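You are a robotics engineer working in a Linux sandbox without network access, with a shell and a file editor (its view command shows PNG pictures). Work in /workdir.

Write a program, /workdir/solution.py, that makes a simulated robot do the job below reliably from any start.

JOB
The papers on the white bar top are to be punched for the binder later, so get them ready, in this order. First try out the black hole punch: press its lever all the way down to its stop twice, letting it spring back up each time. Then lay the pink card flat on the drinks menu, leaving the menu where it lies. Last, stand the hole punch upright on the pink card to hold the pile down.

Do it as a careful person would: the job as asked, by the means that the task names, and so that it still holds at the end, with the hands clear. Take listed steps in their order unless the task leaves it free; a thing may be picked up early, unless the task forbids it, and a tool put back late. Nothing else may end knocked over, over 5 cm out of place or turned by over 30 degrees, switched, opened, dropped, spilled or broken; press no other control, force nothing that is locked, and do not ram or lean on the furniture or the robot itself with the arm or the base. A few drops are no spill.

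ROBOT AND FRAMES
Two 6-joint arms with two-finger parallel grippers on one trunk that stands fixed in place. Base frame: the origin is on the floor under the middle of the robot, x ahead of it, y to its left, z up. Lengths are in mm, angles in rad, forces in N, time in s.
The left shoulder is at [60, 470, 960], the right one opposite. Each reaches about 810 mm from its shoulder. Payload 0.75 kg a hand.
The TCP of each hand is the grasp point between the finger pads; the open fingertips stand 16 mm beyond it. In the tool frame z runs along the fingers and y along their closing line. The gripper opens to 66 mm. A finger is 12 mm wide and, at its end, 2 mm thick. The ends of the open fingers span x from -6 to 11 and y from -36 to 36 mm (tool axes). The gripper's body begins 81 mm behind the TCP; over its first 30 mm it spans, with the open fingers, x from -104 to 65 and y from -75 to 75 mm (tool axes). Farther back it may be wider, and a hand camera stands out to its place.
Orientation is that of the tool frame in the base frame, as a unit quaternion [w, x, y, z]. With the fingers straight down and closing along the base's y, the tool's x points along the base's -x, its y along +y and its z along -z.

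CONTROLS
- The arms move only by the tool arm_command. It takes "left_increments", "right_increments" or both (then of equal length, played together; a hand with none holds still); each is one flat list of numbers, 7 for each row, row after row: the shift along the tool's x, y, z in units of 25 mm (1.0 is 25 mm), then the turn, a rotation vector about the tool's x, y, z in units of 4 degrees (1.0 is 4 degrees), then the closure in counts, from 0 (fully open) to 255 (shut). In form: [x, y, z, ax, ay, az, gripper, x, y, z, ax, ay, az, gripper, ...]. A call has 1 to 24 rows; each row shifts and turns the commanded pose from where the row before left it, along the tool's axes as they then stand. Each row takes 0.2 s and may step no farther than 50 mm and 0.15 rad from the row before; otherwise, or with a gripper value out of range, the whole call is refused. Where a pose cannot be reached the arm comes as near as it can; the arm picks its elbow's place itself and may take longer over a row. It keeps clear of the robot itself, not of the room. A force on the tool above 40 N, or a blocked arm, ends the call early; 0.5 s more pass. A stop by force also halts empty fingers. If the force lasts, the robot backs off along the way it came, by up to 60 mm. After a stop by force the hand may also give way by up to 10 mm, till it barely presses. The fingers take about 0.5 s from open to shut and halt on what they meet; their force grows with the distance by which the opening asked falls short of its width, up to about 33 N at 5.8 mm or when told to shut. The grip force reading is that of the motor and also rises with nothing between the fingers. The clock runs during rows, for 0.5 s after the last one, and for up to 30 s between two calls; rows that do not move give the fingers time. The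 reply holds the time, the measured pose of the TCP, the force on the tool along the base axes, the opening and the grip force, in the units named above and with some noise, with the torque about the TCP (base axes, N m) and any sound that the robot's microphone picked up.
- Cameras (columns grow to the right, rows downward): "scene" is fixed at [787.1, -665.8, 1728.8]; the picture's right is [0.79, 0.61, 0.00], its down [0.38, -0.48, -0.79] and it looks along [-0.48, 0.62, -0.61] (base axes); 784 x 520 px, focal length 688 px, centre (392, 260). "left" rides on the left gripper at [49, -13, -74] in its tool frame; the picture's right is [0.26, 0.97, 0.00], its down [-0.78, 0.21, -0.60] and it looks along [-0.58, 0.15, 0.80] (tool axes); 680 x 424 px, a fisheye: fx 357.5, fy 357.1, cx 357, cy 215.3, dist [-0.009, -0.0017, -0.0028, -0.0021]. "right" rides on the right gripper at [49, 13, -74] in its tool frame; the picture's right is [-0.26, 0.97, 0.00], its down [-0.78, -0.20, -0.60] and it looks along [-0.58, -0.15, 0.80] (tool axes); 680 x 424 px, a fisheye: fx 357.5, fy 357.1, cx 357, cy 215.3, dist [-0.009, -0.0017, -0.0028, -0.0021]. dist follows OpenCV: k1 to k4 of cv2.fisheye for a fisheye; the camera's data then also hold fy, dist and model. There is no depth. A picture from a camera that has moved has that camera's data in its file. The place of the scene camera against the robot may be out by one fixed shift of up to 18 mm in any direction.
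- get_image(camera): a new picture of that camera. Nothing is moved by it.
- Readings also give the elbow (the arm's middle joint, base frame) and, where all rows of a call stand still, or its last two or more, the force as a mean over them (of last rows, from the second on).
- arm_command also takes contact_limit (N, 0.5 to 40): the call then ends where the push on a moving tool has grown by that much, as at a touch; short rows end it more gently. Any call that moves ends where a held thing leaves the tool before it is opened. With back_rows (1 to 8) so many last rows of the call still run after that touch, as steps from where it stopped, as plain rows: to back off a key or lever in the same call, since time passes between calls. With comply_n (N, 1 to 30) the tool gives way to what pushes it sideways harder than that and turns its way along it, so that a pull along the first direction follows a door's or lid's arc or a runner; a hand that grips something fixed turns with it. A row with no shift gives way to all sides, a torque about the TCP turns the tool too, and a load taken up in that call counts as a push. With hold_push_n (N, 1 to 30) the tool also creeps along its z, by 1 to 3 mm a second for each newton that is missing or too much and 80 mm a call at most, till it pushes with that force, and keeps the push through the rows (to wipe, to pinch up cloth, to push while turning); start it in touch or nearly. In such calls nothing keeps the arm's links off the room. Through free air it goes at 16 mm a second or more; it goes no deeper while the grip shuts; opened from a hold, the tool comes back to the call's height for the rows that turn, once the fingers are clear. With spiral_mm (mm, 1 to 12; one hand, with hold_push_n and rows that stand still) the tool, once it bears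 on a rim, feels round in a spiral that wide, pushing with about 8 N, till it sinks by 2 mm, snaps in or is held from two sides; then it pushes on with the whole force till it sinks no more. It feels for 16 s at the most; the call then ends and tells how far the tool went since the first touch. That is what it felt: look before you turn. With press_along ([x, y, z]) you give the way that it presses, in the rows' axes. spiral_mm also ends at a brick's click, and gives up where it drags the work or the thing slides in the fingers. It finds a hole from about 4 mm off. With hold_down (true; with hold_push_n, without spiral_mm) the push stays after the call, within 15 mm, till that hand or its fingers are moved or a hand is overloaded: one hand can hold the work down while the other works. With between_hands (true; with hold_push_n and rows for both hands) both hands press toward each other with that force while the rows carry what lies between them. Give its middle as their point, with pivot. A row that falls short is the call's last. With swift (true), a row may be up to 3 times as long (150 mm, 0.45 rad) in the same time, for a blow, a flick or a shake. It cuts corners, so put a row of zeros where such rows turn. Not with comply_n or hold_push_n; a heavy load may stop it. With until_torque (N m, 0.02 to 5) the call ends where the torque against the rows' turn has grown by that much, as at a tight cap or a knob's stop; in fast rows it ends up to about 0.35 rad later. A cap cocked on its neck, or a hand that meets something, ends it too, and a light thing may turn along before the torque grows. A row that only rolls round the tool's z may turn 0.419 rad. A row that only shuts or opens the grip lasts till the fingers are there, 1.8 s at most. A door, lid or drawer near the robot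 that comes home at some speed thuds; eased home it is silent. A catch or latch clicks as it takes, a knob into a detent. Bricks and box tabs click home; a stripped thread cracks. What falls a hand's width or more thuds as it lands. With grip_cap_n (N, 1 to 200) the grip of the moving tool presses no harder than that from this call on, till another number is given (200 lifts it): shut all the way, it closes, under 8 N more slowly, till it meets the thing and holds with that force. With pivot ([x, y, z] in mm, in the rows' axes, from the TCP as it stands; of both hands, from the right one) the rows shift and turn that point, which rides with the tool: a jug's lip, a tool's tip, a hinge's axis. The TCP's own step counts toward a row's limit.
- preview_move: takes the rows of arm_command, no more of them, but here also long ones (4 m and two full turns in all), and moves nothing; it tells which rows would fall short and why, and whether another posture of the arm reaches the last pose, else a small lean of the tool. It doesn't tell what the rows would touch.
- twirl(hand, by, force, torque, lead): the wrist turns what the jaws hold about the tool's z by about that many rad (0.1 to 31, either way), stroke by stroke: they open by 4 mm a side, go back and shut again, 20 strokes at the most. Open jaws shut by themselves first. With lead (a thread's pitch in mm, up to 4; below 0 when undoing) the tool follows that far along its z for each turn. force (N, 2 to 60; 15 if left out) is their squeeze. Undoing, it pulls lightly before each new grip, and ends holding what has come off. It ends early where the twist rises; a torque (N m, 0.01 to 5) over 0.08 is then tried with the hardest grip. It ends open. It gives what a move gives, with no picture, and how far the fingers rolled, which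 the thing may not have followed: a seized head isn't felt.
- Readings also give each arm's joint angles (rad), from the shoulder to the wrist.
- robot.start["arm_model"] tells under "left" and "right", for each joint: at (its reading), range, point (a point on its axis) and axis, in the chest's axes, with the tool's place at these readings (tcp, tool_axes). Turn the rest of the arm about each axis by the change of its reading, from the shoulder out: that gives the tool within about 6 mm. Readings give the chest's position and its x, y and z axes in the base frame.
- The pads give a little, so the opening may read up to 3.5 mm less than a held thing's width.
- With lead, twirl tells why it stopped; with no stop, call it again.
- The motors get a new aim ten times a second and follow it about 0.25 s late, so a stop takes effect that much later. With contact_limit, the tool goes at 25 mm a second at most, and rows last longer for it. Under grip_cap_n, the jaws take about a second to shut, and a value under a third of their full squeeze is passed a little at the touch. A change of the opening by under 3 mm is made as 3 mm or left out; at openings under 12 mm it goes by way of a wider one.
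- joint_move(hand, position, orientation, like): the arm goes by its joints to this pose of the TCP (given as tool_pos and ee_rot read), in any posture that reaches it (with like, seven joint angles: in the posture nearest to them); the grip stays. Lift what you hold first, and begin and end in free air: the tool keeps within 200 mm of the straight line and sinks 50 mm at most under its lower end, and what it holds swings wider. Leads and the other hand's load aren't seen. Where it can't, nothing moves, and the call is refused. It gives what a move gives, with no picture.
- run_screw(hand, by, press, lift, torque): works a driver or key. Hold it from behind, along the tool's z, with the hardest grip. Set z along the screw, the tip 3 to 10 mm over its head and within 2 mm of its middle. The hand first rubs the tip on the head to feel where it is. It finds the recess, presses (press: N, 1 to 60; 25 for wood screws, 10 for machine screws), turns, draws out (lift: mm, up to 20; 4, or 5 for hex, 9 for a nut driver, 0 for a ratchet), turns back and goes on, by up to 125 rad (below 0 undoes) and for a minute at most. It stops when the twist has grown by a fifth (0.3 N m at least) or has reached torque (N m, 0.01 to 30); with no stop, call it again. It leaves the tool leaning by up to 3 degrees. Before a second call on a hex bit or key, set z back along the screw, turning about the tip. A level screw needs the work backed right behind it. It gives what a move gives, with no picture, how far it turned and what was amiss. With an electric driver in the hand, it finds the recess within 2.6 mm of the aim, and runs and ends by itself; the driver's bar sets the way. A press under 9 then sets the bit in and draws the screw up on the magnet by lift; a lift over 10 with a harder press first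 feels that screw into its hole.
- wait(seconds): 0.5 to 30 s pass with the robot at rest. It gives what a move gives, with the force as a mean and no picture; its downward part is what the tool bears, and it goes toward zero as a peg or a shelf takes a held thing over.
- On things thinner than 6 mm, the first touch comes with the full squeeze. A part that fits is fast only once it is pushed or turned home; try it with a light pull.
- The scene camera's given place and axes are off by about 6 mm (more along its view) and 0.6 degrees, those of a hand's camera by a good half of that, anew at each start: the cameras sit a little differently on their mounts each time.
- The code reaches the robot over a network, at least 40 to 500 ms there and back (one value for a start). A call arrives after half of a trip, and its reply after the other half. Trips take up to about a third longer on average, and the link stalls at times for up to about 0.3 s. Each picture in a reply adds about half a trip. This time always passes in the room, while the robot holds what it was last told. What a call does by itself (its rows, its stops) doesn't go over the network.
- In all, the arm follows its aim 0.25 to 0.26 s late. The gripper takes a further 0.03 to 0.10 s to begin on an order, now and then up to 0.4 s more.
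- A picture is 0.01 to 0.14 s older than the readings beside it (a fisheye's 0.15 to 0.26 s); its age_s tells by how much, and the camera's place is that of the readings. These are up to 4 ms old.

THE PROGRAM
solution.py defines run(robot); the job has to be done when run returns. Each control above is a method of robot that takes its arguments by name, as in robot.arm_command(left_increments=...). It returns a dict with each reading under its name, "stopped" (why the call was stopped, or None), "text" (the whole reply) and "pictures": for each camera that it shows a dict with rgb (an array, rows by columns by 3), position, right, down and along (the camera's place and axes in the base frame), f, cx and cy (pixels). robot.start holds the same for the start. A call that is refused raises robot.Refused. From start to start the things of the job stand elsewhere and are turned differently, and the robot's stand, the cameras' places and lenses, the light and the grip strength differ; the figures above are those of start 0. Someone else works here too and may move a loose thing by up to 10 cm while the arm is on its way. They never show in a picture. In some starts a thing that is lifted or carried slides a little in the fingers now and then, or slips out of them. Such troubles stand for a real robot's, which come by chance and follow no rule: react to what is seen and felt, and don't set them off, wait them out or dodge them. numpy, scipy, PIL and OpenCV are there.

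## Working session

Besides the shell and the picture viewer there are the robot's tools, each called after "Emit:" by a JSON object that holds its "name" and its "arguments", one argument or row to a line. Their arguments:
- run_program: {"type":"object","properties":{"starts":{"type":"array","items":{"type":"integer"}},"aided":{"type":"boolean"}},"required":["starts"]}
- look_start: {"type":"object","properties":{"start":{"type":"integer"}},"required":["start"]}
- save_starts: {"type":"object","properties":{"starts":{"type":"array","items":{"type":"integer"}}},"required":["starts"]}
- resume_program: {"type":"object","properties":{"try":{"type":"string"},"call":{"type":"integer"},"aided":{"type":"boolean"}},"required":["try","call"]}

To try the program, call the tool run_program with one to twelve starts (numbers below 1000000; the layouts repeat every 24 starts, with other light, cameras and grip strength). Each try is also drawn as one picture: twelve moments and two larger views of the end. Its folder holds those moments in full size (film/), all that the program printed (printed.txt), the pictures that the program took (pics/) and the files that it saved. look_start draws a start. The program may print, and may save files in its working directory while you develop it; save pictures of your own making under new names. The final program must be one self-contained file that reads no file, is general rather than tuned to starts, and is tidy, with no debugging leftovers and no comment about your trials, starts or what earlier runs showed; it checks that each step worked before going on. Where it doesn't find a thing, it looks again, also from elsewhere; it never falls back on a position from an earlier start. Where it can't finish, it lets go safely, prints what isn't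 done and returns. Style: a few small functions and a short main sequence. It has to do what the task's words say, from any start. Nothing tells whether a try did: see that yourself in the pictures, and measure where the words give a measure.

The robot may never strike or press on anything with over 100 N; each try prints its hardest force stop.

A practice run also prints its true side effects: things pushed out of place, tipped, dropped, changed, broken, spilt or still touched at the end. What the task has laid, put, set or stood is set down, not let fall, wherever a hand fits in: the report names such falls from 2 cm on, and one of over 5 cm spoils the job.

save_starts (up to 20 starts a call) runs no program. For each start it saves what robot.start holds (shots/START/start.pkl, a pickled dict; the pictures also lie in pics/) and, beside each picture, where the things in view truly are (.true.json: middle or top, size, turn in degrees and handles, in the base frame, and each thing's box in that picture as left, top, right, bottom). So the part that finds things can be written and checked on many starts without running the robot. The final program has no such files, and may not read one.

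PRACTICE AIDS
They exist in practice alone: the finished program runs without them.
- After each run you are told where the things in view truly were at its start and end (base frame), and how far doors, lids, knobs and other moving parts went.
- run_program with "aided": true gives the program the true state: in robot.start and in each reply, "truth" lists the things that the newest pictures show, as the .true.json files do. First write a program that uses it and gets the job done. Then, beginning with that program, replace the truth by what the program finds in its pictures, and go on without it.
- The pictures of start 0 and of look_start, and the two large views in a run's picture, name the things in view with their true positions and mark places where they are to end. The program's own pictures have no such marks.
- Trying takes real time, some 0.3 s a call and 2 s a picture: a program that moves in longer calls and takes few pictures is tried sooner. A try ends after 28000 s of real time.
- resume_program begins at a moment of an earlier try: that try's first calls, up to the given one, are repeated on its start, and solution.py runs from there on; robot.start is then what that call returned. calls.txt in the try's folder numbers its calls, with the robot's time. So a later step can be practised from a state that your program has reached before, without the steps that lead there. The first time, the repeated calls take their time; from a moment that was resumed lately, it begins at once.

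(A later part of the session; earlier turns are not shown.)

```bash
cd /workdir/dev; ls -la . src; cat build.sh; cat src/10_geometry.py src/20_arm_model.py
```

```text
.:
total 168
drwxr-xr-x 3 agent agent  4096 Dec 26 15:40 .
drwxr-xr-x 7 agent agent  4096 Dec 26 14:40 ..
-rw-r--r-- 1 agent agent  1175 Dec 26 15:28 an10.py
-rw-r--r-- 1 agent agent  3784 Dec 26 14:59 an2.py
-rw-r--r-- 1 agent agent  1684 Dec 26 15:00 an3.py
-rw-r--r-- 1 agent agent   679 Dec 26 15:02 an4.py
-rw-r--r-- 1 agent agent   807 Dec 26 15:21 an5.py
-rw-r--r-- 1 agent agent   842 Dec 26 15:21 an6.py
-rw-r--r-- 1 agent agent  1318 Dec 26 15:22 an7.py
-rw-r--r-- 1 agent agent   748 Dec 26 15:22 an8.py
-rw-r--r-- 1 agent agent   411 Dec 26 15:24 an9.py
-rwxr-xr-x 1 agent agent    51 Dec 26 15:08 build.sh
-rw-r--r-- 1 agent agent  1212 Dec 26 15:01 carve.py
-rw-r--r-- 1 agent agent  1850 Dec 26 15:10 devhooks.py
-rw-r--r-- 1 agent agent  1715 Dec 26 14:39 e1.py
-rw-r--r-- 1 agent agent  1235 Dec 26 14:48 e2.py
-rw-r--r-- 1 agent agent  1195 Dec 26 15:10 e3.py
-rw-r--r-- 1 agent agent  2825 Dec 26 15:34 fitfinger.py
-rw-r--r-- 1 agent agent  2447 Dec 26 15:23 fitshape.py
-rw-r--r-- 1 agent agent  3683 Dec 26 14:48 kin.py
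-rw-r--r-- 1 agent agent   803 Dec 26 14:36 mont.py
-rw-r--r-- 1 agent agent  1056 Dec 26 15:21 replay.py
-rw-r--r-- 1 agent agent 46706 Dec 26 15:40 sol.py
drwxr-xr-x 2 agent agent  4096 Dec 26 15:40 src
-rw-r--r-- 1 agent agent   593 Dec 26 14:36 summ.py
-rw-r--r-- 1 agent agent   526 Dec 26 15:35 t_hand.py
-rw-r--r-- 1 agent agent  2115 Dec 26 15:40 t_plan.py
-rw-r--r-- 1 agent agent   962 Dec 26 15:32 t_scene.py
-rw-r--r-- 1 agent agent  1936 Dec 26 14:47 vis0.py
-rw-r--r-- 1 agent agent   582 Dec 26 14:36 zoom.py
-rw-r--r-- 1 agent agent   644 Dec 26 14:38 zoom2.py

src:
total 64
drwxr-xr-x 2 agent agent  4096 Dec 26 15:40 .
drwxr-xr-x 3 agent agent  4096 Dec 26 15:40 ..
-rw-r--r-- 1 agent agent  3916 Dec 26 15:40 10_geometry.py
-rw-r--r-- 1 agent agent  2581 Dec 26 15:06 20_arm_model.py
-rw-r--r-- 1 agent agent  7097 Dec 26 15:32 30_vision.py
-rw-r--r-- 1 agent agent 12342 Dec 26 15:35 40_world.py
-rw-r--r-- 1 agent agent  9198 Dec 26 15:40 50_motion.py
-rw-r--r-- 1 agent agent 11572 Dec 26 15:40 60_plans.py
#!/bin/bash
cd /workdir/dev; cat src/*.py > sol.py
"""Try out the hole punch, lay the pink card on the menu, and stand the punch on the card.

Lengths are in mm and angles in rad. Poses are 4 x 4 matrices in the base frame; a thing on the bar
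has a place (x, y, yaw). The outlines of the things are fitted in every picture, which locates them
and also calibrates the joints and cameras. All moves are planned on that estimate.
"""
from collections import namedtuple
from itertools import islice, product

import cv2
import numpy as np
from scipy.ndimage import map_coordinates
from scipy.spatial.transform import Rotation

DEG = np.pi / 180


# ---------------------------------------------------------------------------------------- geometry

def shift(x=0.0, y=0.0, z=0.0):
    return np.array([[1, 0, 0, x], [0, 1, 0, y], [0, 0, 1, z], [0, 0, 0, 1.0]])


def turn(axis, angle):
    i, j = {"x": (1, 2), "y": (2, 0), "z": (0, 1)}[axis]
    pose = np.eye(4)
    pose[i, i] = pose[j, j] = np.cos(angle)
    pose[j, i] = np.sin(angle)
    pose[i, j] = -pose[j, i]
    return pose


def placed(place):
    return shift(place[0], place[1]) @ turn("z", place[2])


def nudge(six):
    """The pose for a shift and a rotation vector."""
    pose = shift(*six[:3])
    pose[:3, :3] = cv2.Rodrigues(np.array(six[3:], float))[0]
    return pose


def unnudge(pose):
    return np.r_[pose[:3, 3], Rotation.from_matrix(pose[:3, :3]).as_rotvec()]


def inverse(pose):
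    return np.linalg.inv(pose)


def apply(pose, points):
    return np.asarray(points, float) @ pose[:3, :3].T + pose[:3, 3]


def wrap(angle, period=2 * np.pi):
    return (angle + period / 2) % period - period / 2


def unit(vectors):
    return vectors / np.maximum(np.linalg.norm(vectors, axis=-1, keepdims=True), 1e-9)


def box(xs, ys, zs):
    return np.array(list(product(xs, ys, zs)), float)


def rounded_box(half_x, ys, zs, radius):
    arc = np.linspace(0, np.pi / 2, 4)
    return np.array([(sx * (half_x - radius + radius * np.cos(a)), y + sy * radius * (np.sin(a) - 1), z)
                     for sx in (-1, 1) for sy, y in zip((-1, 1), ys) for a in arc for z in zs])


# ------------------------------------------------------------------------------------------ shapes
# Each shape is a list of convex parts. The punch has its hinge at +y and its lever rises towards -y.

CARD = box((-63.5, 63.5), (-38, 38), (1.5,))
MENU = box((-70, 70), (-105, 105), (1,))
MENU_HEAD = box((-70, 70), (55.5, 105), (1,))
MENU_TEXT = box((-55, 52), (-88, 43), (1,))
BAR = box((0, 300), (-700, 700), (0,))
LEVER_RIBS = [np.vstack([box((-51, 51), (y,), (z - 7.5, z)), box((-20, 20), (y,), (z + 2,))])
              for y, z in ((30, 40.5), (10, 54), (-8, 62), (-26, 67), (-44, 70.5))]
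PUNCH = [rounded_box(55.5, (-51, 51), (1, 15.5), 6), rounded_box(49.5, (2, 43), (15.5, 36), 3)]
PUNCH += [np.vstack(ribs) for ribs in zip(LEVER_RIBS, LEVER_RIBS[1:])]


def finger_parts(opening):
    """The two fingers' blades and then their knuckles, in the tool frame."""
    blade, knuckle = [((-1.4, 8.7), 0.5, (15,)), ((-12.6, 21.4), 28, (-48,))], [((-16, 32), 32, (-47, -81))]
    return [np.vstack([box(xs, (side * opening / 2, side * (opening / 2 + thick)), zs) for xs, thick, zs in part])
            for part in (blade, knuckle) for side in (-1, 1)]


HINGE, HANDLE, STROKE = np.array([0, 29, 34.0]), np.array([0, -33, 70.5]), 16 * DEG
LEVER_GRIP, LEVER_SLOPE = (0, -27, 64), 12.5 * DEG
FOOT_RADIUS = 60  # how far from the punch's middle its friction on the bar acts
CARD_THICK, MENU_THICK = 1.5, 1.0
CARD_HOLD, CARD_LIFT, PUNCH_LIFT, LAY_OPENING = 13, 14, 22, 44
TIP = np.array([3.6, 0, 15])
FLIP = turn("y", np.pi)
BLADES = [apply(FLIP, blade) for blade in finger_parts(66)[:2]]  # turned so that the hand's camera is above them
HAND_PARTS = [box((-30, 40), (-75, 75), (-111, -81)), box((-104, 65), (-28, 28), (-125, -81)),
              box((-45, 30), (-32, 32), (-200, -125))]  # rail, bracket with camera, wrist


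# -------------------------------------------------------------------------------------- kinematics

class Linkage:
    """One arm's kinematics: waist, shoulder, elbow and a spherical wrist."""

    def __init__(self, start, side):
        model = start["arm_model"][side]
        points = np.array(model["point"])
        upper, fore = points[3] - points[1], points[5] - points[3]
        self.shoulder = points[1] + np.round(start["chest position"])
        self.upper, self.fore = np.linalg.norm(upper), np.linalg.norm(fore)
        self.hand = np.linalg.norm(points[5] - model["tcp"])
        self.crook = np.arctan2(upper[0], upper[2]) - model["at"][1]
        self.sense = model["axis"][0][2]
        self.low, self.high = (np.delete(model["range"], 2, axis=0) + [5 * DEG, -5 * DEG]).T
        self.low[2], self.low[4] = 27 * DEG, 14 * DEG  # never straight at the elbow or the wrist

    def frames(self, q):
        """The frames of the elbow, the wrist and the tool."""
        waist = shift(*self.shoulder) @ turn("z", self.sense * q[0])
        elbow = waist @ turn("y", q[1] + self.crook) @ shift(z=self.upper) @ turn("y", q[2] - self.crook)
        wrist = elbow @ shift(z=self.fore) @ turn("z", self.sense * q[3]) @ turn("y", q[4])
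        return elbow, wrist, wrist @ turn("z", self.sense * q[5]) @ shift(z=self.hand)

    def pose(self, q):
        return self.frames(q)[2]

    def solve(self, pose):
        """The joint angles for a tool pose, or None where it is out of reach."""
        x, y, z = pose[:3, 3] - self.hand * pose[:3, 2] - self.shoulder
        square = x * x + y * y + z * z
        cosine = (square - self.upper ** 2 - self.fore ** 2) / (2 * self.upper * self.fore)
        if abs(cosine) > 1:
            return None
        waist, bend = np.arctan2(y, x), np.arccos(cosine)
        lean = np.arctan2(np.hypot(x, y), z) - np.arctan2(self.fore * np.sin(bend), self.upper + self.fore * cosine)
        rest = (turn("z", waist) @ turn("y", lean + bend)).T @ pose
        q = np.array([self.sense * waist, lean - self.crook, bend + self.crook,
                      self.sense * np.arctan2(rest[1, 2], rest[0, 2]), np.arccos(np.clip(rest[2, 2], -1, 1)),
                      self.sense * np.arctan2(rest[2, 1], -rest[2, 0])])
        return q if np.all((q >= self.low) & (q <= self.high)) else None

    def links(self, q):
        """The middle lines of the upper arm and the forearm, as points."""
        elbow, wrist, _ = self.frames(q)
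        return np.linspace(self.shoulder, elbow[:3, 3], 8), np.linspace(elbow[:3, 3], wrist[:3, 3], 8)
```

```bash
cd /workdir/dev; cat src/30_vision.py src/40_world.py
```

```text
# ------------------------------------------------------------------------------------------ vision

class Picture:
    """A picture with its lens and the features that tell the things from the bar."""

    def __init__(self, reply, name):
        self.name, data = name, reply["pictures"][name]
        self.given = shift(*data["position"])
        axes = np.column_stack([data["right"], data["down"], data["along"]])
        self.given[:3, :3] = Rotation.from_matrix(axes).as_matrix()
        self.focal = np.array([data["f"], data.get("fy", data["f"])])
        self.centre = np.array([data["cx"], data["cy"]]) - 0.5
        self.dist = data.get("dist")
        self.rgb = cv2.GaussianBlur(data["rgb"].astype(np.float32), (0, 0), 0.7) + 4
        self.clear = np.ones(self.rgb.shape[:2], np.float32)
        self.features = {}

    def project(self, points):
        """The pixels of points given in the camera's frame."""
        if self.dist is None:
            return points[..., :2] / np.maximum(points[..., 2:], 1.0) * self.focal + self.centre
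        angle = np.minimum(np.arctan2(np.hypot(points[..., 0], points[..., 1]), points[..., 2]), 1.5)
        radius = angle * np.polyval([*self.dist[::-1], 1], angle ** 2)
        return unit(points[..., :2]) * radius[..., None] * self.focal + self.centre

    def hide(self, view, parts, margin):
        """Marks the pixels that convex parts may cover. view takes them into the camera's frame."""
        cover = np.zeros(self.clear.shape, np.uint8)
        for part in parts:
            points = apply(view, np.linspace(part[:, None], part[None], 5).reshape(-1, 3))
            points = points[points[:, 2] > 0.3 * np.linalg.norm(points, axis=1)]
            if len(points) > 2:
                cv2.fillConvexPoly(cover, cv2.convexHull(self.project(points).astype(np.int32)), 1)
        self.clear[cv2.dilate(cover, np.ones((2 * margin + 1,) * 2, np.uint8)) > 0] = 0

    def balance(self, bar_points):
        """Measures colour and brightness against those of the bar top."""
        pixels = self.project(bar_points)
        pixels = pixels[sample(self.clear, pixels) > 0]
        if len(pixels) < 20:
            return False
        colours = np.column_stack([sample(self.rgb[..., i], pixels) for i in range(3)])
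        bright = colours[colours[:, 1] >= np.percentile(colours[:, 1], 30)]
        tint = np.median(bright / bright[:, 1:2], axis=0)
        red, green, blue = np.moveaxis(self.rgb / (tint * np.percentile(bright[:, 1], 30)), 2, 0).astype(np.float32)
        light = np.maximum(red, green)
        pink = np.clip(3 * np.minimum(red - green, 6 * (blue - green) + 0.1) / np.maximum(light, 0.7), 0, 1)
        stroke = cv2.morphologyEx(light, cv2.MORPH_BLACKHAT, np.ones((7, 7), np.uint8)) * (pink < 0.3)
        self.features = {"pink": pink, "light": light, "shade": -np.minimum(light, 1.1),
                         "dark": np.clip(2.5 * (0.85 - light), 0, 1), "ink": np.clip(20 * cv2.blur(stroke, (15, 15)), 0, 1)}
        return True


def sample(image, pixels):
    return map_coordinates(image, [pixels[..., 1], pixels[..., 0]], order=1)


def cast(eye, points, height):
    """Where the rays from the eye through the points meet the level at this height."""
    drop = np.maximum(eye[2] - points[..., 2:], 1.0)
    return eye[:2] + (points[..., :2] - eye[:2]) * (eye[2] - height) / drop


def outline(parts, eye, spacing):
    """Points on a shape's silhouette as seen from the eye, and their tangents (anticlockwise)."""
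    shadows = [cast(eye, part, 0).astype(np.float32) for part in parts]
    hulls = [cv2.convexHull(shadow) for shadow in shadows]
    points, tangents = [], []
    for part, shadow in zip(parts, shadows):
        corners = part[cv2.convexHull(shadow, returnPoints=False)[:, 0]]
        for a, b in zip(corners, np.roll(corners, -1, axis=0)):
            count = round(np.linalg.norm(b - a) / spacing)
            points += [a + (b - a) * (i + 0.5) / count for i in range(count)]
            tangents += [unit(b - a)] * count
    points, tangents = np.array(points), np.array(tangents)
    spots = cast(eye, points, 0)
    beside = spots + 1.5 * unit(cast(eye, points + tangents, 0) - spots) @ [[0, -1], [1, 0]]
    free = [all(cv2.pointPolygonTest(hull, tuple(spot), False) < 0 for hull in hulls) for spot in beside]
    return points[free], tangents[free]


def match(picture, camera, layers, around, reach, yaws, usable, favour=0.0):
    """For each yaw, the best score (1 is a perfect match) and place of a shape within reach of a place.

    The picture is laid out on the bar and compared with the shape's silhouette. The camera's pose is taken
    from the bar's level, and layers are (feature, parts) pairs. The given place itself gains by favour.
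    """
    cell, half = 3.0, 45
    height = max(part[:, 2].max() for part in layers[0][1]) / 2
    steps = [cell * np.arange(-(r // cell + half), r // cell + half + 1) for r in reach]
    grid = np.stack(np.meshgrid(around[0] + steps[0], around[1] + steps[1], [height]), -1)[:, :, 0]
    pixels = picture.project(apply(inverse(camera), grid))
    known = sample(picture.clear, pixels) * usable(grid)
    maps = [((2 * sample(picture.features[name], pixels) - 1) * known).astype(np.float32) for name, _ in layers]
    spots = grid[half:-half, half:-half, :2]
    nearness = favour * np.exp(-0.5 * np.square((spots - around[:2]) / 30).sum(2))
    matches = []
    for yaw in yaws:
        score = nearness * np.exp(-0.5 * (wrap(yaw - around[2]) / (12 * DEG)) ** 2)
        for (name, parts), seen in zip(layers, maps):
            inside = np.zeros((2 * half + 1,) * 2, np.uint8)
            for part in parts:
                corners = cast(camera[:3, 3], apply(placed([*around[:2], yaw]), part), height) - around[:2]
                cv2.fillConvexPoly(inside, cv2.convexHull(((corners / cell + half) * 16).astype(np.int32)), 1, shift=4)
            rim = cv2.dilate(inside, np.ones((9, 9), np.uint8)) - inside
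            template = 0.2 * inside / inside.sum() if name == "ink" else (inside / inside.sum() - rim / rim.sum()) / 2
            score = score + cv2.matchTemplate(seen, template.astype(np.float32), cv2.TM_CCORR)
        _, top, _, (column, row) = cv2.minMaxLoc(score)
        matches.append((top, *spots[row, column], yaw))
    return np.array(sorted(matches, reverse=True))


def find_steps(picture, feature, pixels, normals, span):
    """Along each normal: the offset at which the feature falls most, its fall, and whether all was in view."""
    offsets = np.arange(-span - 1.5, span + 1.6, 0.5)
    lines = pixels[:, None] + normals[:, None] * offsets[:, None]
    values = sample(picture.features[feature], lines)
    falls = values[:, :-6] - values[:, 6:]
    favoured = falls * np.exp(-0.5 * (offsets[3:-3] / span) ** 2)
    near = np.abs(np.arange(falls.shape[1]) - favoured.argmax(1)[:, None]) <= 4
    strength = (falls * near).max(1)
    weights = np.maximum(falls - 0.6 * strength[:, None], 1e-9) * near
    return weights @ offsets[3:-3] / weights.sum(1), strength, sample(picture.clear, lines).min(1) > 0.5


# ---------------------------------------------------------------------------------------- estimate

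SIDES = ("left", "right")
BAR_LEVEL = 1035.0
LAYERS = {"punch": [("dark", PUNCH)], "card": [("pink", [CARD])], "menu": [("pink", [MENU_HEAD]), ("ink", [MENU_TEXT])]}
EDGES = {"punch": [("shade", PUNCH, 0.15)], "card": [("pink", [CARD], 0.25)],  # feature, parts, least step
         "menu": [("pink", [MENU_HEAD], 0.25), ("light", [MENU], 0.04)],
         "bar": [("light", [BAR], 0.2)], "fingers": [("shade", BLADES, 0.2)]}
SLACK = {"punch": 1.1, "card": 0.3, "menu": 0.3, "bar": 1.0, "fingers": 0.1}  # how far an outline may lie from the shape's
ANYWHERE = [150, 150, 1]
SPREADS = {"level": [2], "bar": [25, 1e-3, 2 * DEG], "scene camera": [12] * 3 + [0.6 * DEG] * 3,
           "jitter": [1] * 3 + [0.15 * DEG] * 3,
           **{side: np.array([0.8, 0.8, 1, 2, 2, 2]) * DEG for side in SIDES},
           **{side + " camera": [2.5, 2.5, 5] + [0.3 * DEG] * 3 for side in SIDES},
           **{name + suffix: ANYWHERE for name in LAYERS for suffix in ("", " moved")}}
SLOT = {name: np.arange(end - len(spread), end) for (name, spread), end in
        zip(SPREADS.items(), np.cumsum([len(spread) for spread in SPREADS.values()]))}
PRIOR = np.concatenate(list(SPREADS.values())).astype(float)
Fit = namedtuple("Fit", "share cover mean cov")  # share of the outline in view that fits, share of it in view


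class World:
    """One Gaussian estimate of the joints' offsets, the cameras' errors, the bar and the things on it."""

    def __init__(self, robot):
        self.robot, self.readings = robot, robot.start
        self.linkages = {side: Linkage(robot.start, side) for side in SIDES}
        self.mean, self.cov = np.zeros(len(PRIOR)), np.diag(PRIOR ** 2)
        self.found = set()

    def __getitem__(self, name):
        return self.mean[SLOT[name]]

    @property
    def level(self):
        return BAR_LEVEL + self["level"][0]

    def reading(self, side):
        return np.delete(self.readings[side + "_joint angles"], 2)

    def joints(self, side):
        return self.reading(side) + self[side]

    def tool(self, side):
        return self.linkages[side].pose(self.joints(side))

    def frame(self, name):
        return shift(z=self.level) @ placed(self[name])

    def inland(self, points):
        """How far points lie behind the bar's near edge."""
        x, _, yaw = self["bar"]
        return (points[..., 0] - x) * np.cos(yaw) + points[..., 1] * np.sin(yaw)

    def expect(self, name, place, spread=ANYWHERE):
        """Replaces what is known of a thing's place."""
        slot = SLOT[name]
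        self.mean[slot] = place
        self.cov[slot] = self.cov[:, slot] = 0
        self.cov[slot, slot] = np.square(spread)

    def camera(self, picture, mean):
        """A picture's true camera pose, with the bar's level as height zero."""
        pose, name = picture.given, picture.name
        if name in SIDES:
            linkage, q = self.linkages[name], self.reading(name)
            pose = linkage.pose(q + mean[SLOT[name]]) @ inverse(linkage.pose(q)) @ pose @ nudge(mean[SLOT["jitter"]])
        return shift(z=-BAR_LEVEL - mean[SLOT["level"]][0]) @ pose @ nudge(mean[SLOT[name + " camera"]])

    def view(self, picture, name, mean):
        """The pose of a thing in a picture's camera frame."""
        if name == "fingers":
            as_read = self.linkages[picture.name].pose(self.reading(picture.name))
            return inverse(picture.given @ nudge(mean[SLOT[picture.name + " camera"]])) @ as_read @ FLIP
        place = mean[SLOT[name]] + (mean[SLOT[name + " moved"]] if name in LAYERS else 0)
        return inverse(self.camera(picture, mean)) @ placed(place)

    def take(self, camera):
        """A picture with the robot blanked out, or None if it shows too little of the bar."""
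        picture = Picture(self.robot.get_image(camera=camera), camera)
        back = inverse(self.camera(picture, self.mean))
        for side in SIDES:
            parts = finger_parts(self.readings[side + "_width"]) + (HAND_PARTS if side != camera else [])
            parts = [apply(self.tool(side), part) for part in parts]
            if side != camera:
                parts += [(link[[0, -1], None] + box(*[(-30, 30)] * 3)).reshape(-1, 3)
                          for link in self.linkages[side].links(self.joints(side))]
            picture.hide(back @ shift(z=-self.level), parts, 14 if side == camera else 6)
        return picture if picture.balance(apply(back, box(range(400, 760, 15), range(-600, 600, 15), (0,)))) else None

    def see(self, camera):
        """Takes a picture into the estimate, and returns the names of the things that it shows well."""
        picture, seen = self.take(camera), set()
        if picture is None:
            return seen
        if "bar" not in self.found:
            self.find_bar(picture)
        if camera in SIDES and camera not in self.found and self.readings[camera + "_width"] > 65:
            seen |= {camera} if self.refine(picture, "fingers", 0.8) else set()
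        for name in LAYERS:
            if self.locate(picture, name):
                seen.add(name)
            if name == "punch" and name in seen | self.found:
                picture.hide(self.view(picture, name, self.mean), PUNCH, 4)
        self.keep_unmoved(seen & set(LAYERS))
        if self.inland(self.camera(picture, self.mean)[:3, 3]) > 45:  # from in front, the bar's side passes for its top
            seen |= {"edge"} if self.refine(picture, "bar", 0.7) else set()
        self.expect("jitter", 0, SPREADS["jitter"])
        self.found |= seen
        return seen

    def find_bar(self, picture):
        xs, back = np.arange(200, 520, 3.0), inverse(self.camera(picture, self.mean))
        pixels = picture.project(apply(back, box(xs, range(-500, 500, 10), (0,)))).reshape(len(xs), -1, 2)
        known = sample(picture.clear, pixels)
        dark = (sample(picture.features["dark"], pixels) * known).sum(1) > 0.6 * known.sum(1)
        self.mean[SLOT["bar"][0]] = xs[dark].max(initial=xs[0])
        self.found.add("bar")

    def over_bar(self, picture, points):
        """Whether the bar top lies behind these points, so that a dark thing there stands out."""
        depth = self.inland(cast(self.camera(picture, self.mean)[:3, 3], points, 0))
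        return (depth > 6) & (depth < 640)

    def refine(self, picture, name, share):
        """Takes in an outline that is about where it is expected, if so much of it fits."""
        fit = self.fit(picture, name, self.mean, (35, 15, 9))
        if fit.share > share:
            self.mean, self.cov = fit.mean, fit.cov
        return fit.share > share

    def locate(self, picture, name):
        """Takes in the best fit of a thing. A glimpse may confirm its place, but not give it a new one."""
        def merit(fit):
            moved = fit.mean[SLOT[name + " moved"]]
            same = name in self.found and np.hypot(*moved[:2]) < 20 and abs(moved[2]) < 10 * DEG
            enough = fit.share > 0.65 and fit.cover > (0.25 if same else 0.45)
            return enough * (fit.share + 0.2 * fit.cover + 0.1 * same)

        best = max((self.fit(picture, name, guess, (15, 9)) for guess in self.search(picture, name)), key=merit, default=None)
        if best is None or not merit(best):
            return False
        self.mean, self.cov = best.mean, best.cov
        return True

    def search(self, picture, name):
        """Guesses of the estimate with a thing where the picture may show it: near where it was, or else anywhere."""
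        def matches(around, reach, yaws, favour=0.0):
            return match(picture, eye, LAYERS[name], np.array(around), reach, around[2] + yaws * DEG,
                         lambda points: self.over_bar(picture, points) if name == "punch" else 1, favour)

        eye, half = self.camera(picture, self.mean), 90 if name == "card" else 180
        if name in self.found:
            if unit(eye[:3, 3] - [*self[name][:2], 0])[2] < 0.35:  # too flat a view
                return []
            rough = matches(self[name], (140, 140), np.arange(-half, half, 6), 0.08)
        else:
            place = matches((self["bar"][0] + 180, 0, 0), (230, 600), np.arange(-half, half, 15))[0, 1:]
            rough = matches(place, (60, 60), np.arange(-half, half, 6))
        rough, guesses = rough[rough[:, 0] > max(0.3, rough[0, 0] - 0.2)], []
        while len(rough) and len(guesses) < (5 if name == "punch" else 1):
            place = matches(rough[0, 1:], (9, 9), np.arange(-6, 7, 2))[0, 1:]
            rough = rough[np.abs(wrap(rough[:, 3] - place[2])) > 40 * DEG]
            guesses.append(self.mean.copy())
            guesses[-1][SLOT[name + " moved"]] = place - self[name]
        return guesses

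    def edges(self, picture, name, mean, span):
        """A thing's outline as the picture shows it: rows of point, pixel and normal; how many could show; of how many."""
        view, rows, total = self.view(picture, name, mean), [], 0
        for feature, parts, least in EDGES[name]:
            points, tangents = outline(parts, inverse(view)[:3, 3], 3 if name == "fingers" else 7)
            pixels = picture.project(apply(view, points))
            normals = unit(picture.project(apply(view, points + tangents)) - pixels) @ [[0, 1], [-1, 0]]
            offsets, steps, clear = find_steps(picture, feature, pixels, normals, span)
            if name == "fingers":
                clear = points[:, 2] < 12
            elif name == "punch":
                clear &= self.over_bar(picture, apply(self.camera(picture, mean) @ view, points))
            elif feature == "light":
                clear &= points[:, 0] == 0 if name == "bar" else (points[:, 1] < MENU_HEAD[0, 1] - 5) & (steps > least)
            rows.append(np.column_stack([points, pixels + normals * offsets[:, None], normals, steps > least])[clear])
            total += len(points) * (feature != "light")
        rows = np.vstack(rows)
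        return rows[rows[:, 7] > 0, :7], len(rows), max(total, 1)

    def fit(self, picture, name, guess, spans):
        """The estimate that fits a thing's outline to the picture, starting from a guess."""
        def misses(state):
            pixels = picture.project(apply(self.view(picture, name, state), rows[:, :3]))
            return ((pixels - rows[:, 3:5]) * rows[:, 5:]).sum(1)

        mean, steps = guess, np.diag(np.minimum(PRIOR, 1) * 1e-4)
        prior = np.linalg.inv(self.cov / np.outer(PRIOR, PRIOR)) / np.outer(PRIOR, PRIOR)
        noise = 1.5 * np.hypot(1, SLACK[name] * picture.focal[0] / np.linalg.norm(self.view(picture, name, guess)[:3, 3]))
        for span in (*spans, 2.5 * noise, 2 * noise):
            rows, in_view, total = self.edges(picture, name, mean, span)
            miss, start = misses(mean), mean
            slope = np.column_stack([(misses(mean + step) - miss) / step.max() for step in steps])
            for _ in range(4):
                weight = 1 / (1 + (3 * (miss + slope @ (mean - start)) / span) ** 2) / noise ** 2
                cov = np.linalg.inv(prior + slope.T * weight @ slope)
                mean = start + cov @ (prior @ (guess - start) - slope.T * weight @ miss)
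        share = np.exp(-(misses(mean) / noise) ** 4).sum() / max(in_view, 20)
        return Fit(share, in_view / total, mean, (cov + cov.T) / 2)

    def keep_unmoved(self, names):
        """Things that are where they were tighten the calibration; the others get their new places."""
        def surprise(name):
            slot = SLOT[name + " moved"]
            return self.mean[slot] @ np.linalg.solve(self.cov[np.ix_(slot, slot)], self.mean[slot])

        names = sorted(names)
        while names:
            name = min(names, key=surprise)
            slot = SLOT[name + " moved"]
            if name in self.found and surprise(name) < 25:
                gain = self.cov[:, slot] @ np.linalg.inv(self.cov[np.ix_(slot, slot)])
                self.mean, self.cov = self.mean - gain @ self.mean[slot], self.cov - gain @ self.cov[slot]
            else:
                merge = np.eye(len(PRIOR))
                merge[SLOT[name], slot] = 1
                self.mean, self.cov = merge @ self.mean, merge @ self.cov @ merge.T
            self.expect(name + " moved", 0)
            names.remove(name)
```

```bash
cd /workdir/dev; cat src/50_motion.py src/60_plans.py
```

```text
# ------------------------------------------------------------------------------------------ motion

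class Trouble(Exception):
    """A step cannot be done as planned."""


def aimed(azimuth, dip, roll):
    """The tool turned so that it points along the azimuth and down by dip. At roll 0 the fingers close level."""
    return turn("z", azimuth) @ turn("y", np.pi / 2 + dip) @ turn("z", roll)


def tip_at(point, attitude):
    """The tool's pose with the shut fingertips at a point."""
    return shift(*point) @ attitude @ shift(*-TIP)


def raised(pose, height):
    return shift(z=height) @ pose


def along(poses, step=10, turn_step=4 * DEG):
    """Poses in small steps on the straight lines through the given ones."""
    chain = [poses[0]]
    for a, b in zip(poses, poses[1:]):
        twist = unnudge(inverse(a) @ b)
        count = int(max(np.linalg.norm(twist[:3]) / step, np.linalg.norm(twist[3:]) / turn_step)) + 1
        chain += [a @ nudge(twist * (i + 1) / count) for i in range(count)]
    return chain


def surface_points(parts, count):
    return np.vstack([np.unique(np.linspace(part[:, None], part[None], count).reshape(-1, 3), axis=0) for part in parts])


class Arm:
    """Moves one arm to true poses, making up for its offsets, its sag and its friction."""
    FRICTION = np.array([0.15, 0.9, 0.3, 0.15, 0.2, 0.2]) * DEG
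    HAND = surface_points(HAND_PARTS, 3)
    FINGERS = {opening: surface_points(finger_parts(opening), 4) for opening in (0, 66)}

    def __init__(self, world, side):
        self.world, self.side, self.linkage = world, side, world.linkages[side]
        self.home = self.goal = self.aim = world.reading(side)
        self.sag = self.lead = self.FRICTION * [0, 1, 0, 0, 0, 0]
        self.opening = 66
        self.mount = inverse(self.linkage.pose(self.home)) @ Picture(world.readings, side).given

    @property
    def pose(self):
        """Where the tool was last sent."""
        return self.linkage.pose(self.goal + self.world[self.side])

    @property
    def tip(self):
        """Where the shut fingertips are."""
        return apply(self.world.tool(self.side), TIP)

    def bearing(self, point):
        return np.arctan2(*(point[:2] - self.linkage.shoulder[:2])[::-1])

    def clearance(self, q, fingers=66, punch=PUNCH, bar=True):
        """The least distance of the arm from the bar and these parts of the punch. fingers is their opening, or None."""
        points = self.HAND if fingers is None else np.vstack([self.HAND, self.FINGERS[fingers]])
        links = np.vstack(self.linkage.links(q))
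        radii = np.r_[np.zeros(len(points)), np.full(len(links), 35)]
        points = np.vstack([apply(self.linkage.pose(q), points), links])
        gaps = [np.column_stack([points[:, 2] - self.world.level, -self.world.inland(points)])] * bar
        if "punch" in self.world.found:
            local = apply(inverse(self.world.frame("punch")), points)
            gaps += [np.maximum(part.min(0) - local, local - part.max(0)) for part in punch]
        return min((np.linalg.norm(np.maximum(gap, 0), axis=1) + np.minimum(gap.max(1), 0) - radii).min() for gap in gaps)

    def solve(self, poses, leap=np.inf):
        """The joint angles for a chain of poses, or None if it is out of reach."""
        path = []
        for pose in poses:
            path.append(self.linkage.solve(pose))
            if path[-1] is None or len(path) > 1 and np.abs(path[-1] - path[-2]).max() > leap:
                return None

    def strain(self, poses):
        """A cost for coming near the joints' limits in these poses; infinite if one is out of reach."""
        path = self.solve(poses)
        if path is None:
            return np.inf
        return 4 * np.exp(-np.minimum(path - self.linkage.low, self.linkage.high - path).min(0) / (10 * DEG)).sum()

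    def passes(self, poses, margin, **checks):
        """Whether the straight lines through the poses are in reach and clear by the margin."""
        path = self.solve(along(poses, 20, 8 * DEG), 40 * DEG)
        return path is not None and all(self.clearance(q, **checks) >= margin for q in path[::-1])

    def follow(self, path, opening=None, **options):
        """Goes through true joint angles, one row each where the limits allow. Returns why it stopped, if it did."""
        openings = np.linspace(self.opening, self.opening if opening is None else opening, len(path) + 1)[1:]
        rows = []
        for q, self.opening in zip(path, openings):
            goal = q - self.world[self.side]
            self.lead = np.clip(self.lead + 8 * (goal - self.goal), -self.FRICTION, self.FRICTION)
            aim = goal - self.sag + self.lead
            step = unnudge(inverse(self.linkage.pose(self.aim)) @ self.linkage.pose(aim))
            count = int(max(np.linalg.norm(step[:3]) / 40, np.linalg.norm(step[3:]) / 0.12)) + 1
            poses = [self.linkage.pose(part) for part in np.linspace(self.aim, aim, count + 1)]
            rows += [[*unnudge(inverse(a) @ b) / np.repeat([25, 4 * DEG], 3), 255 * (1 - self.opening / 66)]
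                     for a, b in zip(poses, poses[1:])]
            self.goal, self.aim = goal, aim
        for first in range(0, len(rows), 24):
            increments = {self.side + "_increments": np.ravel(rows[first:first + 24]).tolist()}
            reply = self.world.readings = self.world.robot.arm_command(**increments, **options)
            if reply["stopped"] or "out of reach" in reply["text"]:
                self.goal = self.aim = self.world.reading(self.side)
                return reply["stopped"] or "out of reach"
        return None

    def settle(self, tolerance):
        """In free air: learns the sag, and corrects until the tool is within the tolerance of its goal."""
        for _ in range(4):
            miss = self.goal - self.world.reading(self.side)
            self.sag = self.sag - np.clip(miss, -2 * DEG, 2 * DEG)
            if np.linalg.norm((self.pose - self.world.tool(self.side))[:3, 3]) < tolerance:
                return
            self.lead = np.where(np.abs(miss) > 0.12 * DEG, np.sign(miss) * self.FRICTION, self.lead)
            self.follow([self.goal + self.world[self.side]])

    def line(self, *poses, step=10, **options):
        """Moves the tool along straight lines through the poses."""
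        path = self.solve(along([self.pose, *poses], step)[1:], 40 * DEG)
        stopped = "out of reach" if path is None else self.follow(path, **options)
        if stopped:
            raise Trouble(f"the {self.side} arm stopped: {stopped}")

    def grip(self, opening):
        """Opens or shuts the fingers where they are, and returns their width."""
        self.opening = opening
        self.follow([self.goal + self.world[self.side]] * 3)
        return self.world.readings[self.side + "_width"]

    def travel(self, q, opening=66):
        """Goes through free air to true joint angles, leaning the shoulder back as far as is needed to stay clear."""
        here = self.goal + self.world[self.side]
        margin = min(45, self.clearance(here), self.clearance(q)) - 5
        for lean in np.arange(0, 57, 7) * DEG:
            corners = [here, here - [0, lean, 0, 0, 0, 0], q - [0, lean, 0, 0, 0, 0], q]
            path = [part for a, b in zip(corners, corners[1:]) if np.any(a != b)
                    for part in np.linspace(a, b, int(np.abs(b - a).max() / 0.1) + 2)[1:]] or [q]
            if all(self.clearance(part) >= margin for part in path):
                stopped = self.follow(path + [q], opening)
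                if stopped:
                    raise Trouble(f"the {self.side} arm stopped on its way: {stopped}")
                return self.settle(np.inf)
        raise Trouble(f"the {self.side} arm has no clear way")

    def park(self):
        rest = self.home - [0, 8 * DEG, 0, 0, 0, 0]
        if np.abs(self.goal - rest).max() > 10 * DEG:
            self.travel(rest + self.world[self.side])

    def look(self, point, roll=None):
        """Points the hand camera at a spot on the bar, as steeply as the reach allows, and takes a picture."""
        target = np.r_[point[:2], self.world.level]
        sight = unit(self.mount[:3, 2] - 0.2 * self.mount[:3, 1])
        here, options = self.goal + self.world[self.side], []
        rolls = np.arange(-150, 151, 30) * DEG if roll is None else roll + np.array([-20, 0, 20]) * DEG
        for swing, dip, spin, distance in product(np.arange(-45, 46, 15) * DEG, np.arange(20, 91, 10) * DEG, rolls,
                                                  (230, 270, 320, 380)):
            pose = aimed(self.bearing(target) + swing, dip, spin)
            ray = pose[:3, :3] @ sight
            pose[:3, 3] = target - distance * ray - pose[:3, :3] @ self.mount[:3, 3]
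            q = self.linkage.solve(pose) if ray[2] < -0.55 else None
            if q is not None:
                options.append((np.arccos(-ray[2]) / DEG + distance / 5 + np.abs(q - here).max() / DEG / 8, q))
        for _, q in sorted(options, key=lambda option: option[0]):
            if self.clearance(q) > 50:
                self.travel(q)
                return self.world.see(self.side)
        return set()


# ------------------------------------------------------------------------------------------- plans
# A planner yields plans, the best first: an arm and the poses that its tool goes through.

def ranked(options):
    """Of options (cost, arm, poses, ...): those in reach, the cheapest first and without their cost."""
    rated = [(cost + arm.strain(poses), arm, poses, *rest) for cost, arm, poses, *rest in options]
    return (option[1:] for option in sorted(rated, key=lambda option: option[0]) if option[0] < np.inf)


def first(plans, purpose):
    plan = next(plans, None)
    if plan is None:
        raise Trouble(f"no way to {purpose}")
    return plan


def gap(shape, place, other_shape, other_place):
    """The distance between the footprints of two things, by their separating axes; below 0 where they overlap."""
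    a, b = apply(placed(place), shape)[:, :2], apply(placed(other_place), other_shape)[:, :2]
    angles = np.add.outer([place[2], other_place[2]], np.arange(4) * np.pi / 2).ravel()
    axes = np.array([np.cos(angles), np.sin(angles)])
    return ((a @ axes).min(0) - (b @ axes).max(0)).max()


def fingertip_attitudes(arm, point):
    """Ways to hold the hand for work with the shut fingertips, each with a cost."""
    for swing, dip, roll in product((0, -25, 25), (65, 55, 45, 38, 32), (0, -40, 40, -90, 90)):
        yield abs(swing) / 25 + (65 - dip) / 8 + abs(roll) / 40, aimed(arm.bearing(point) + swing * DEG, dip * DEG, roll * DEG)


def plan_press(world, arms):
    """Poses: above the lever, just over it, with the lever at its stop, and as far beyond that as the arm may push."""
    hinge = world.frame("punch") @ shift(*HINGE)
    up, down = apply(hinge, HANDLE - HINGE), apply(hinge @ turn("x", STROKE), HANDLE - HINGE)
    points = [up + [0, 0, 60], up + [0, 0, 8], down, down - [0, 0, 35]]
    options = [(cost, arm, [tip_at(point, attitude) for point in points])
               for arm in arms for cost, attitude in fingertip_attitudes(arm, up)]
    return ((arm, poses) for arm, poses in ranked(options)
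            if arm.passes(poses[:1], 25) and arm.passes(poses[:3], 15, fingers=None))


def reach_out(world, place):
    """How far the card sticks out from its middle towards the bar's edge."""
    return world.inland(place[:2]) - world.inland(apply(placed(place), CARD)).min()


def plan_slide(world, arms, short):
    """Poses: above the card, then on it along a way that ends short of where it juts out enough to be pinched."""
    card, inward = world["card"], placed(world["bar"])[:3, 0]
    depth = max(CARD_HOLD, reach_out(world, card) - 40)
    on_menu = gap(CARD, card, MENU, world["menu"]) < 0
    for aside in sorted(range(-240, 241, 20), key=abs):
        corner = card + [0, aside, 0]
        end = corner - inward * (world.inland(corner[:2]) - depth)
        for way in ([card, end], [card, corner, end]):
            places = np.vstack([np.linspace(a, b, 10) for a, b in zip(way, way[1:])])
            room = [min(gap(CARD, place, MENU, world["menu"]) + 200 * on_menu,
                        gap(CARD, place, PUNCH[0], world["punch"])) for place in places]
            if min(room) < min(room[0] - 2, 15) or gap(CARD, end, MENU, world["menu"]) < (20 if short else 5):
                continue
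            if next(plan_pinch(world, arms, end), None) is None:
                break
            stops = [card] + [place + inward * max(depth + short - world.inland(place[:2]), 0) for place in way[1:]]
            points = [np.r_[place[:2], world.level + CARD_THICK] + 8 * inward for place in stops]
            options = [(cost, arm, [tip_at(point, attitude) for point in [points[0] + [0, 0, 70], *points]])
                       for arm in arms for cost, attitude in fingertip_attitudes(arm, np.mean(points, 0))]
            yield from ((arm, poses) for arm, poses in ranked(options)
                        if arm.passes(poses[:1], 25) and arm.passes(poses, 15, fingers=None)
                        and arm.passes([raised(pose, -12) for pose in poses[1:]], 8, fingers=0, bar=False))


def plan_pinch(world, arms, place):
    """Poses for a card that juts out: before it, at it, and lifted. Only where it can then be laid on the menu."""
    edge, card = shift(z=world.level + CARD_THICK / 2) @ placed(world["bar"]), raised(placed(place), world.level)
    middle, options = apply(inverse(edge), card[:3, 3]), []
    for azimuth, aside, roll in product(range(-50, 51, 10), range(-60, 61, 6), (-90, 90)):
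        pose = edge @ tip_at([-6 - abs(azimuth) / 10, middle[1] + aside, 0], aimed(azimuth * DEG, 0, roll * DEG))
        pads = apply(inverse(card) @ pose, TIP + box((-4, 4), (0,), (0, -13)))
        askew = abs(apply(inverse(pose), card[:3, 3])[0] - TIP[0])
        if np.all(np.abs(pads[:, :2]) < CARD.max(0)[:2]) and askew < 25:
            poses = [pose @ shift(z=-60), pose, raised(pitched(pose, inverse(pose) @ card), CARD_LIFT)]
            options += [(askew / 5 + abs(azimuth) / 30, arm, poses) for arm in arms]
    for arm, poses in ranked(options):
        if (arm.passes(poses[:1], 20) and arm.passes(poses[:2], 12, fingers=None) and arm.passes(poses[1:], 8, fingers=None)
                and next(plan_lay(world, arm, poses[2], inverse(poses[1]) @ card), None)):
            yield arm, poses


def pitched(pose, hold):
    """A level tool turned nose down about the far end of the card that it holds, until the hand clears the bar."""
    far = apply(hold, CARD)[:, 2].max()
    angle = np.arctan2(75, far + 81) + np.arcsin(18 / np.hypot(75, far + 81))
    return pose @ shift(z=far) @ turn("x", angle * np.sign(pose[2, 1])) @ shift(z=-far)


def plan_lay(world, arm, start, hold):
    """Poses for a held card: above the menu, touching it, let down on the lower fingertip, drawn back, and clear."""
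    menu, options = raised(world.frame("menu"), MENU_THICK), []
    card = apply(hold, CARD)
    inside = np.arange(-30, 15)[np.all(np.abs(apply(inverse(hold), box((TIP[0],), (0,), range(-30, 15)))[:, :2]) < CARD.max(0)[:2], 1)]
    near = inside.min(initial=5)
    for yaw, shunt in product(range(0, 360, 15), (-12, -35, 12)):
        target = menu @ placed([0, shunt, yaw * DEG])
        beyond = (np.abs(apply(placed([0, shunt, yaw * DEG]), CARD)) - MENU.max(0))[:, :2].max()
        flat = target @ inverse(hold)
        azimuth, roll = np.arctan2(flat[1, 2], flat[0, 2]), np.sign(start[2, 1]) * np.pi / 2
        touch = pitched(flat, hold)
        for dip in (55, 47, 40):
            attitude = aimed(azimuth, dip * DEG, roll)
            under = [np.r_[apply(flat, [TIP[0], 0, z])[:2], menu[2, 3] + 4] for z in (near + 7, near - 22)]
            low, back = (tip_at(point + attitude[:3, 1] * np.sign(roll) * LAY_OPENING / 2, attitude) for point in under)
            cost = (55 - dip) / 6 + max(beyond + 8, 0) / 3 + abs(shunt + 12) / 12
            options.append((cost, arm, [raised(touch, CARD_LIFT), touch, low, back, raised(back, 60)]))
    return ((arm, poses) for arm, poses in ranked(options)
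            if arm.passes(poses, 9, fingers=None) and arm.passes([start, poses[0]], 12, fingers=0))


def lever_grips():
    """Poses in the punch's frame for pinching the lever by its faces, each with a cost."""
    for swing, roll, extra in product(range(-60, 61, 15), (-90, 90), (3, 6, 9)):
        pose = shift(*LEVER_GRIP) @ turn("x", -LEVER_SLOPE) @ aimed((90 + swing) * DEG, extra * DEG, roll * DEG)
        yield (swing / 25) ** 2 + extra / 3, shift(x=0.3 * swing) @ pose @ shift(x=-TIP[0])


def plan_lift(world, arms, place):
    """Poses for the punch: before its lever, pinching it, and lifted. Only where it can then be stood on the card."""
    frame = raised(placed(place), world.level)
    options = [(cost, arm, [frame @ grip @ shift(z=-65), frame @ grip, raised(frame @ grip, PUNCH_LIFT)])
               for cost, grip in lever_grips() for arm in arms]
    return ((arm, poses) for arm, poses in ranked(options) if arm.passes(poses, 9, fingers=None, punch=[])
            and next(plan_stand(world, arm, poses[2], inverse(poses[1]) @ frame), None))


def plan_stand(world, arm, start, hold):
    """Poses for the held punch: above the card, standing on it, and drawn back."""
    card, options = raised(world.frame("card"), MENU_THICK + CARD_THICK), []
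    for yaw, shunt in product(range(0, 360, 10), (0, -12, 12)):
        pose = card @ placed([shunt, 0, yaw * DEG]) @ inverse(hold)
        swing = np.linalg.norm(unnudge(inverse(start) @ pose)[3:]) / DEG
        cost = swing / 40 + abs(wrap(yaw, 90)) / 30 + abs(shunt) / 4
        options.append((cost, arm, [raised(pose, PUNCH_LIFT), pose, pose @ shift(z=-65)]))
    return ((arm, poses) for arm, poses in islice(ranked(options), 25)
            if arm.passes([start, *poses], 9, fingers=None, punch=[]))


def pushed(place, contact, motion):
    """The places that the punch goes through when a fingertip that does not slip pushes it at a point of its own."""
    places = [np.array(place)]
    for _ in range(10):
        arm = placed([0, 0, places[-1][2]])[:2, :2] @ contact
        lever = np.array([-arm[1], arm[0]])
        force = np.linalg.solve(np.eye(2) + np.outer(lever, lever) / FOOT_RADIUS ** 2, motion / 10)
        places.append(places[-1] + [*force, lever @ force / FOOT_RADIUS ** 2])
    return places


def awkwardness(world, arms, place):
    """Roughly how far a wrist would have to stretch to take the punch from a place to the card."""
    def stretch(arm):
        azimuths = place[2] + np.array([55, 90, 125]) * DEG
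        wrists = place[:2] - 220 * np.column_stack([np.cos(azimuths), np.sin(azimuths)])
        to_card = np.linalg.norm(world["card"][:2] - arm.linkage.shoulder[:2]) - 755
        return np.linalg.norm(wrists - arm.linkage.shoulder[:2], axis=1).min() + 20 * max(to_card, 0)

    return min(stretch(arm) for arm in arms)


def plan_nudge(world, arms):
    """Poses for turning the punch by a push near a corner: above, beside it, pushed, drawn back and above again."""
    place, options = world["punch"], []
    frame, room = raised(placed(place), world.level), min(gap(PUNCH[0], place, MENU, world["menu"]) - 2, 25)
    for face, end, slant, length in product(range(4), (-1, 1), (0, 25, 45), (45, 70)):
        inward = turn("z", face * np.pi / 2)[:3, :3]
        half = np.abs(inward.T @ PUNCH[0].max(0))
        contact = inward @ [-half[0], end * (half[1] - 14), 7]
        push = frame[:3, :3] @ inward @ [np.cos(slant * DEG), end * np.sin(slant * DEG), 0]
        places = pushed(place, contact[:2], length * push[:2])
        if min(gap(PUNCH[0], p, MENU, world["menu"]) for p in places) < room or world.inland(places[-1][:2]) < 70:
            continue
        touch, normal = apply(frame, contact), frame[:3, :3] @ inward[:, 0]
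        points = [touch - 18 * normal, touch, touch + length * push, touch + (length - 14) * push]
        gain = awkwardness(world, arms, place) - awkwardness(world, arms, places[-1])
        for arm in arms if gain > 5 else []:
            for cost, attitude in fingertip_attitudes(arm, touch):
                poses = [tip_at(point, attitude) for point in points]
                poses = [poses[0] @ shift(z=-90), *poses, poses[-1] @ shift(z=-90)]
                options.append((cost / 3 - gain / 8 + slant / 30, arm, poses, places[-1]))
    return ((arm, poses, end) for arm, poses, end in ranked(options)
            if arm.passes(poses[:1], 15) and arm.passes(poses, 12, fingers=None, punch=[])
            and arm.passes(poses[:2], 6, fingers=0, bar=False) and arm.passes(poses[2:3], 2, fingers=0, punch=PUNCH[1:]))
```

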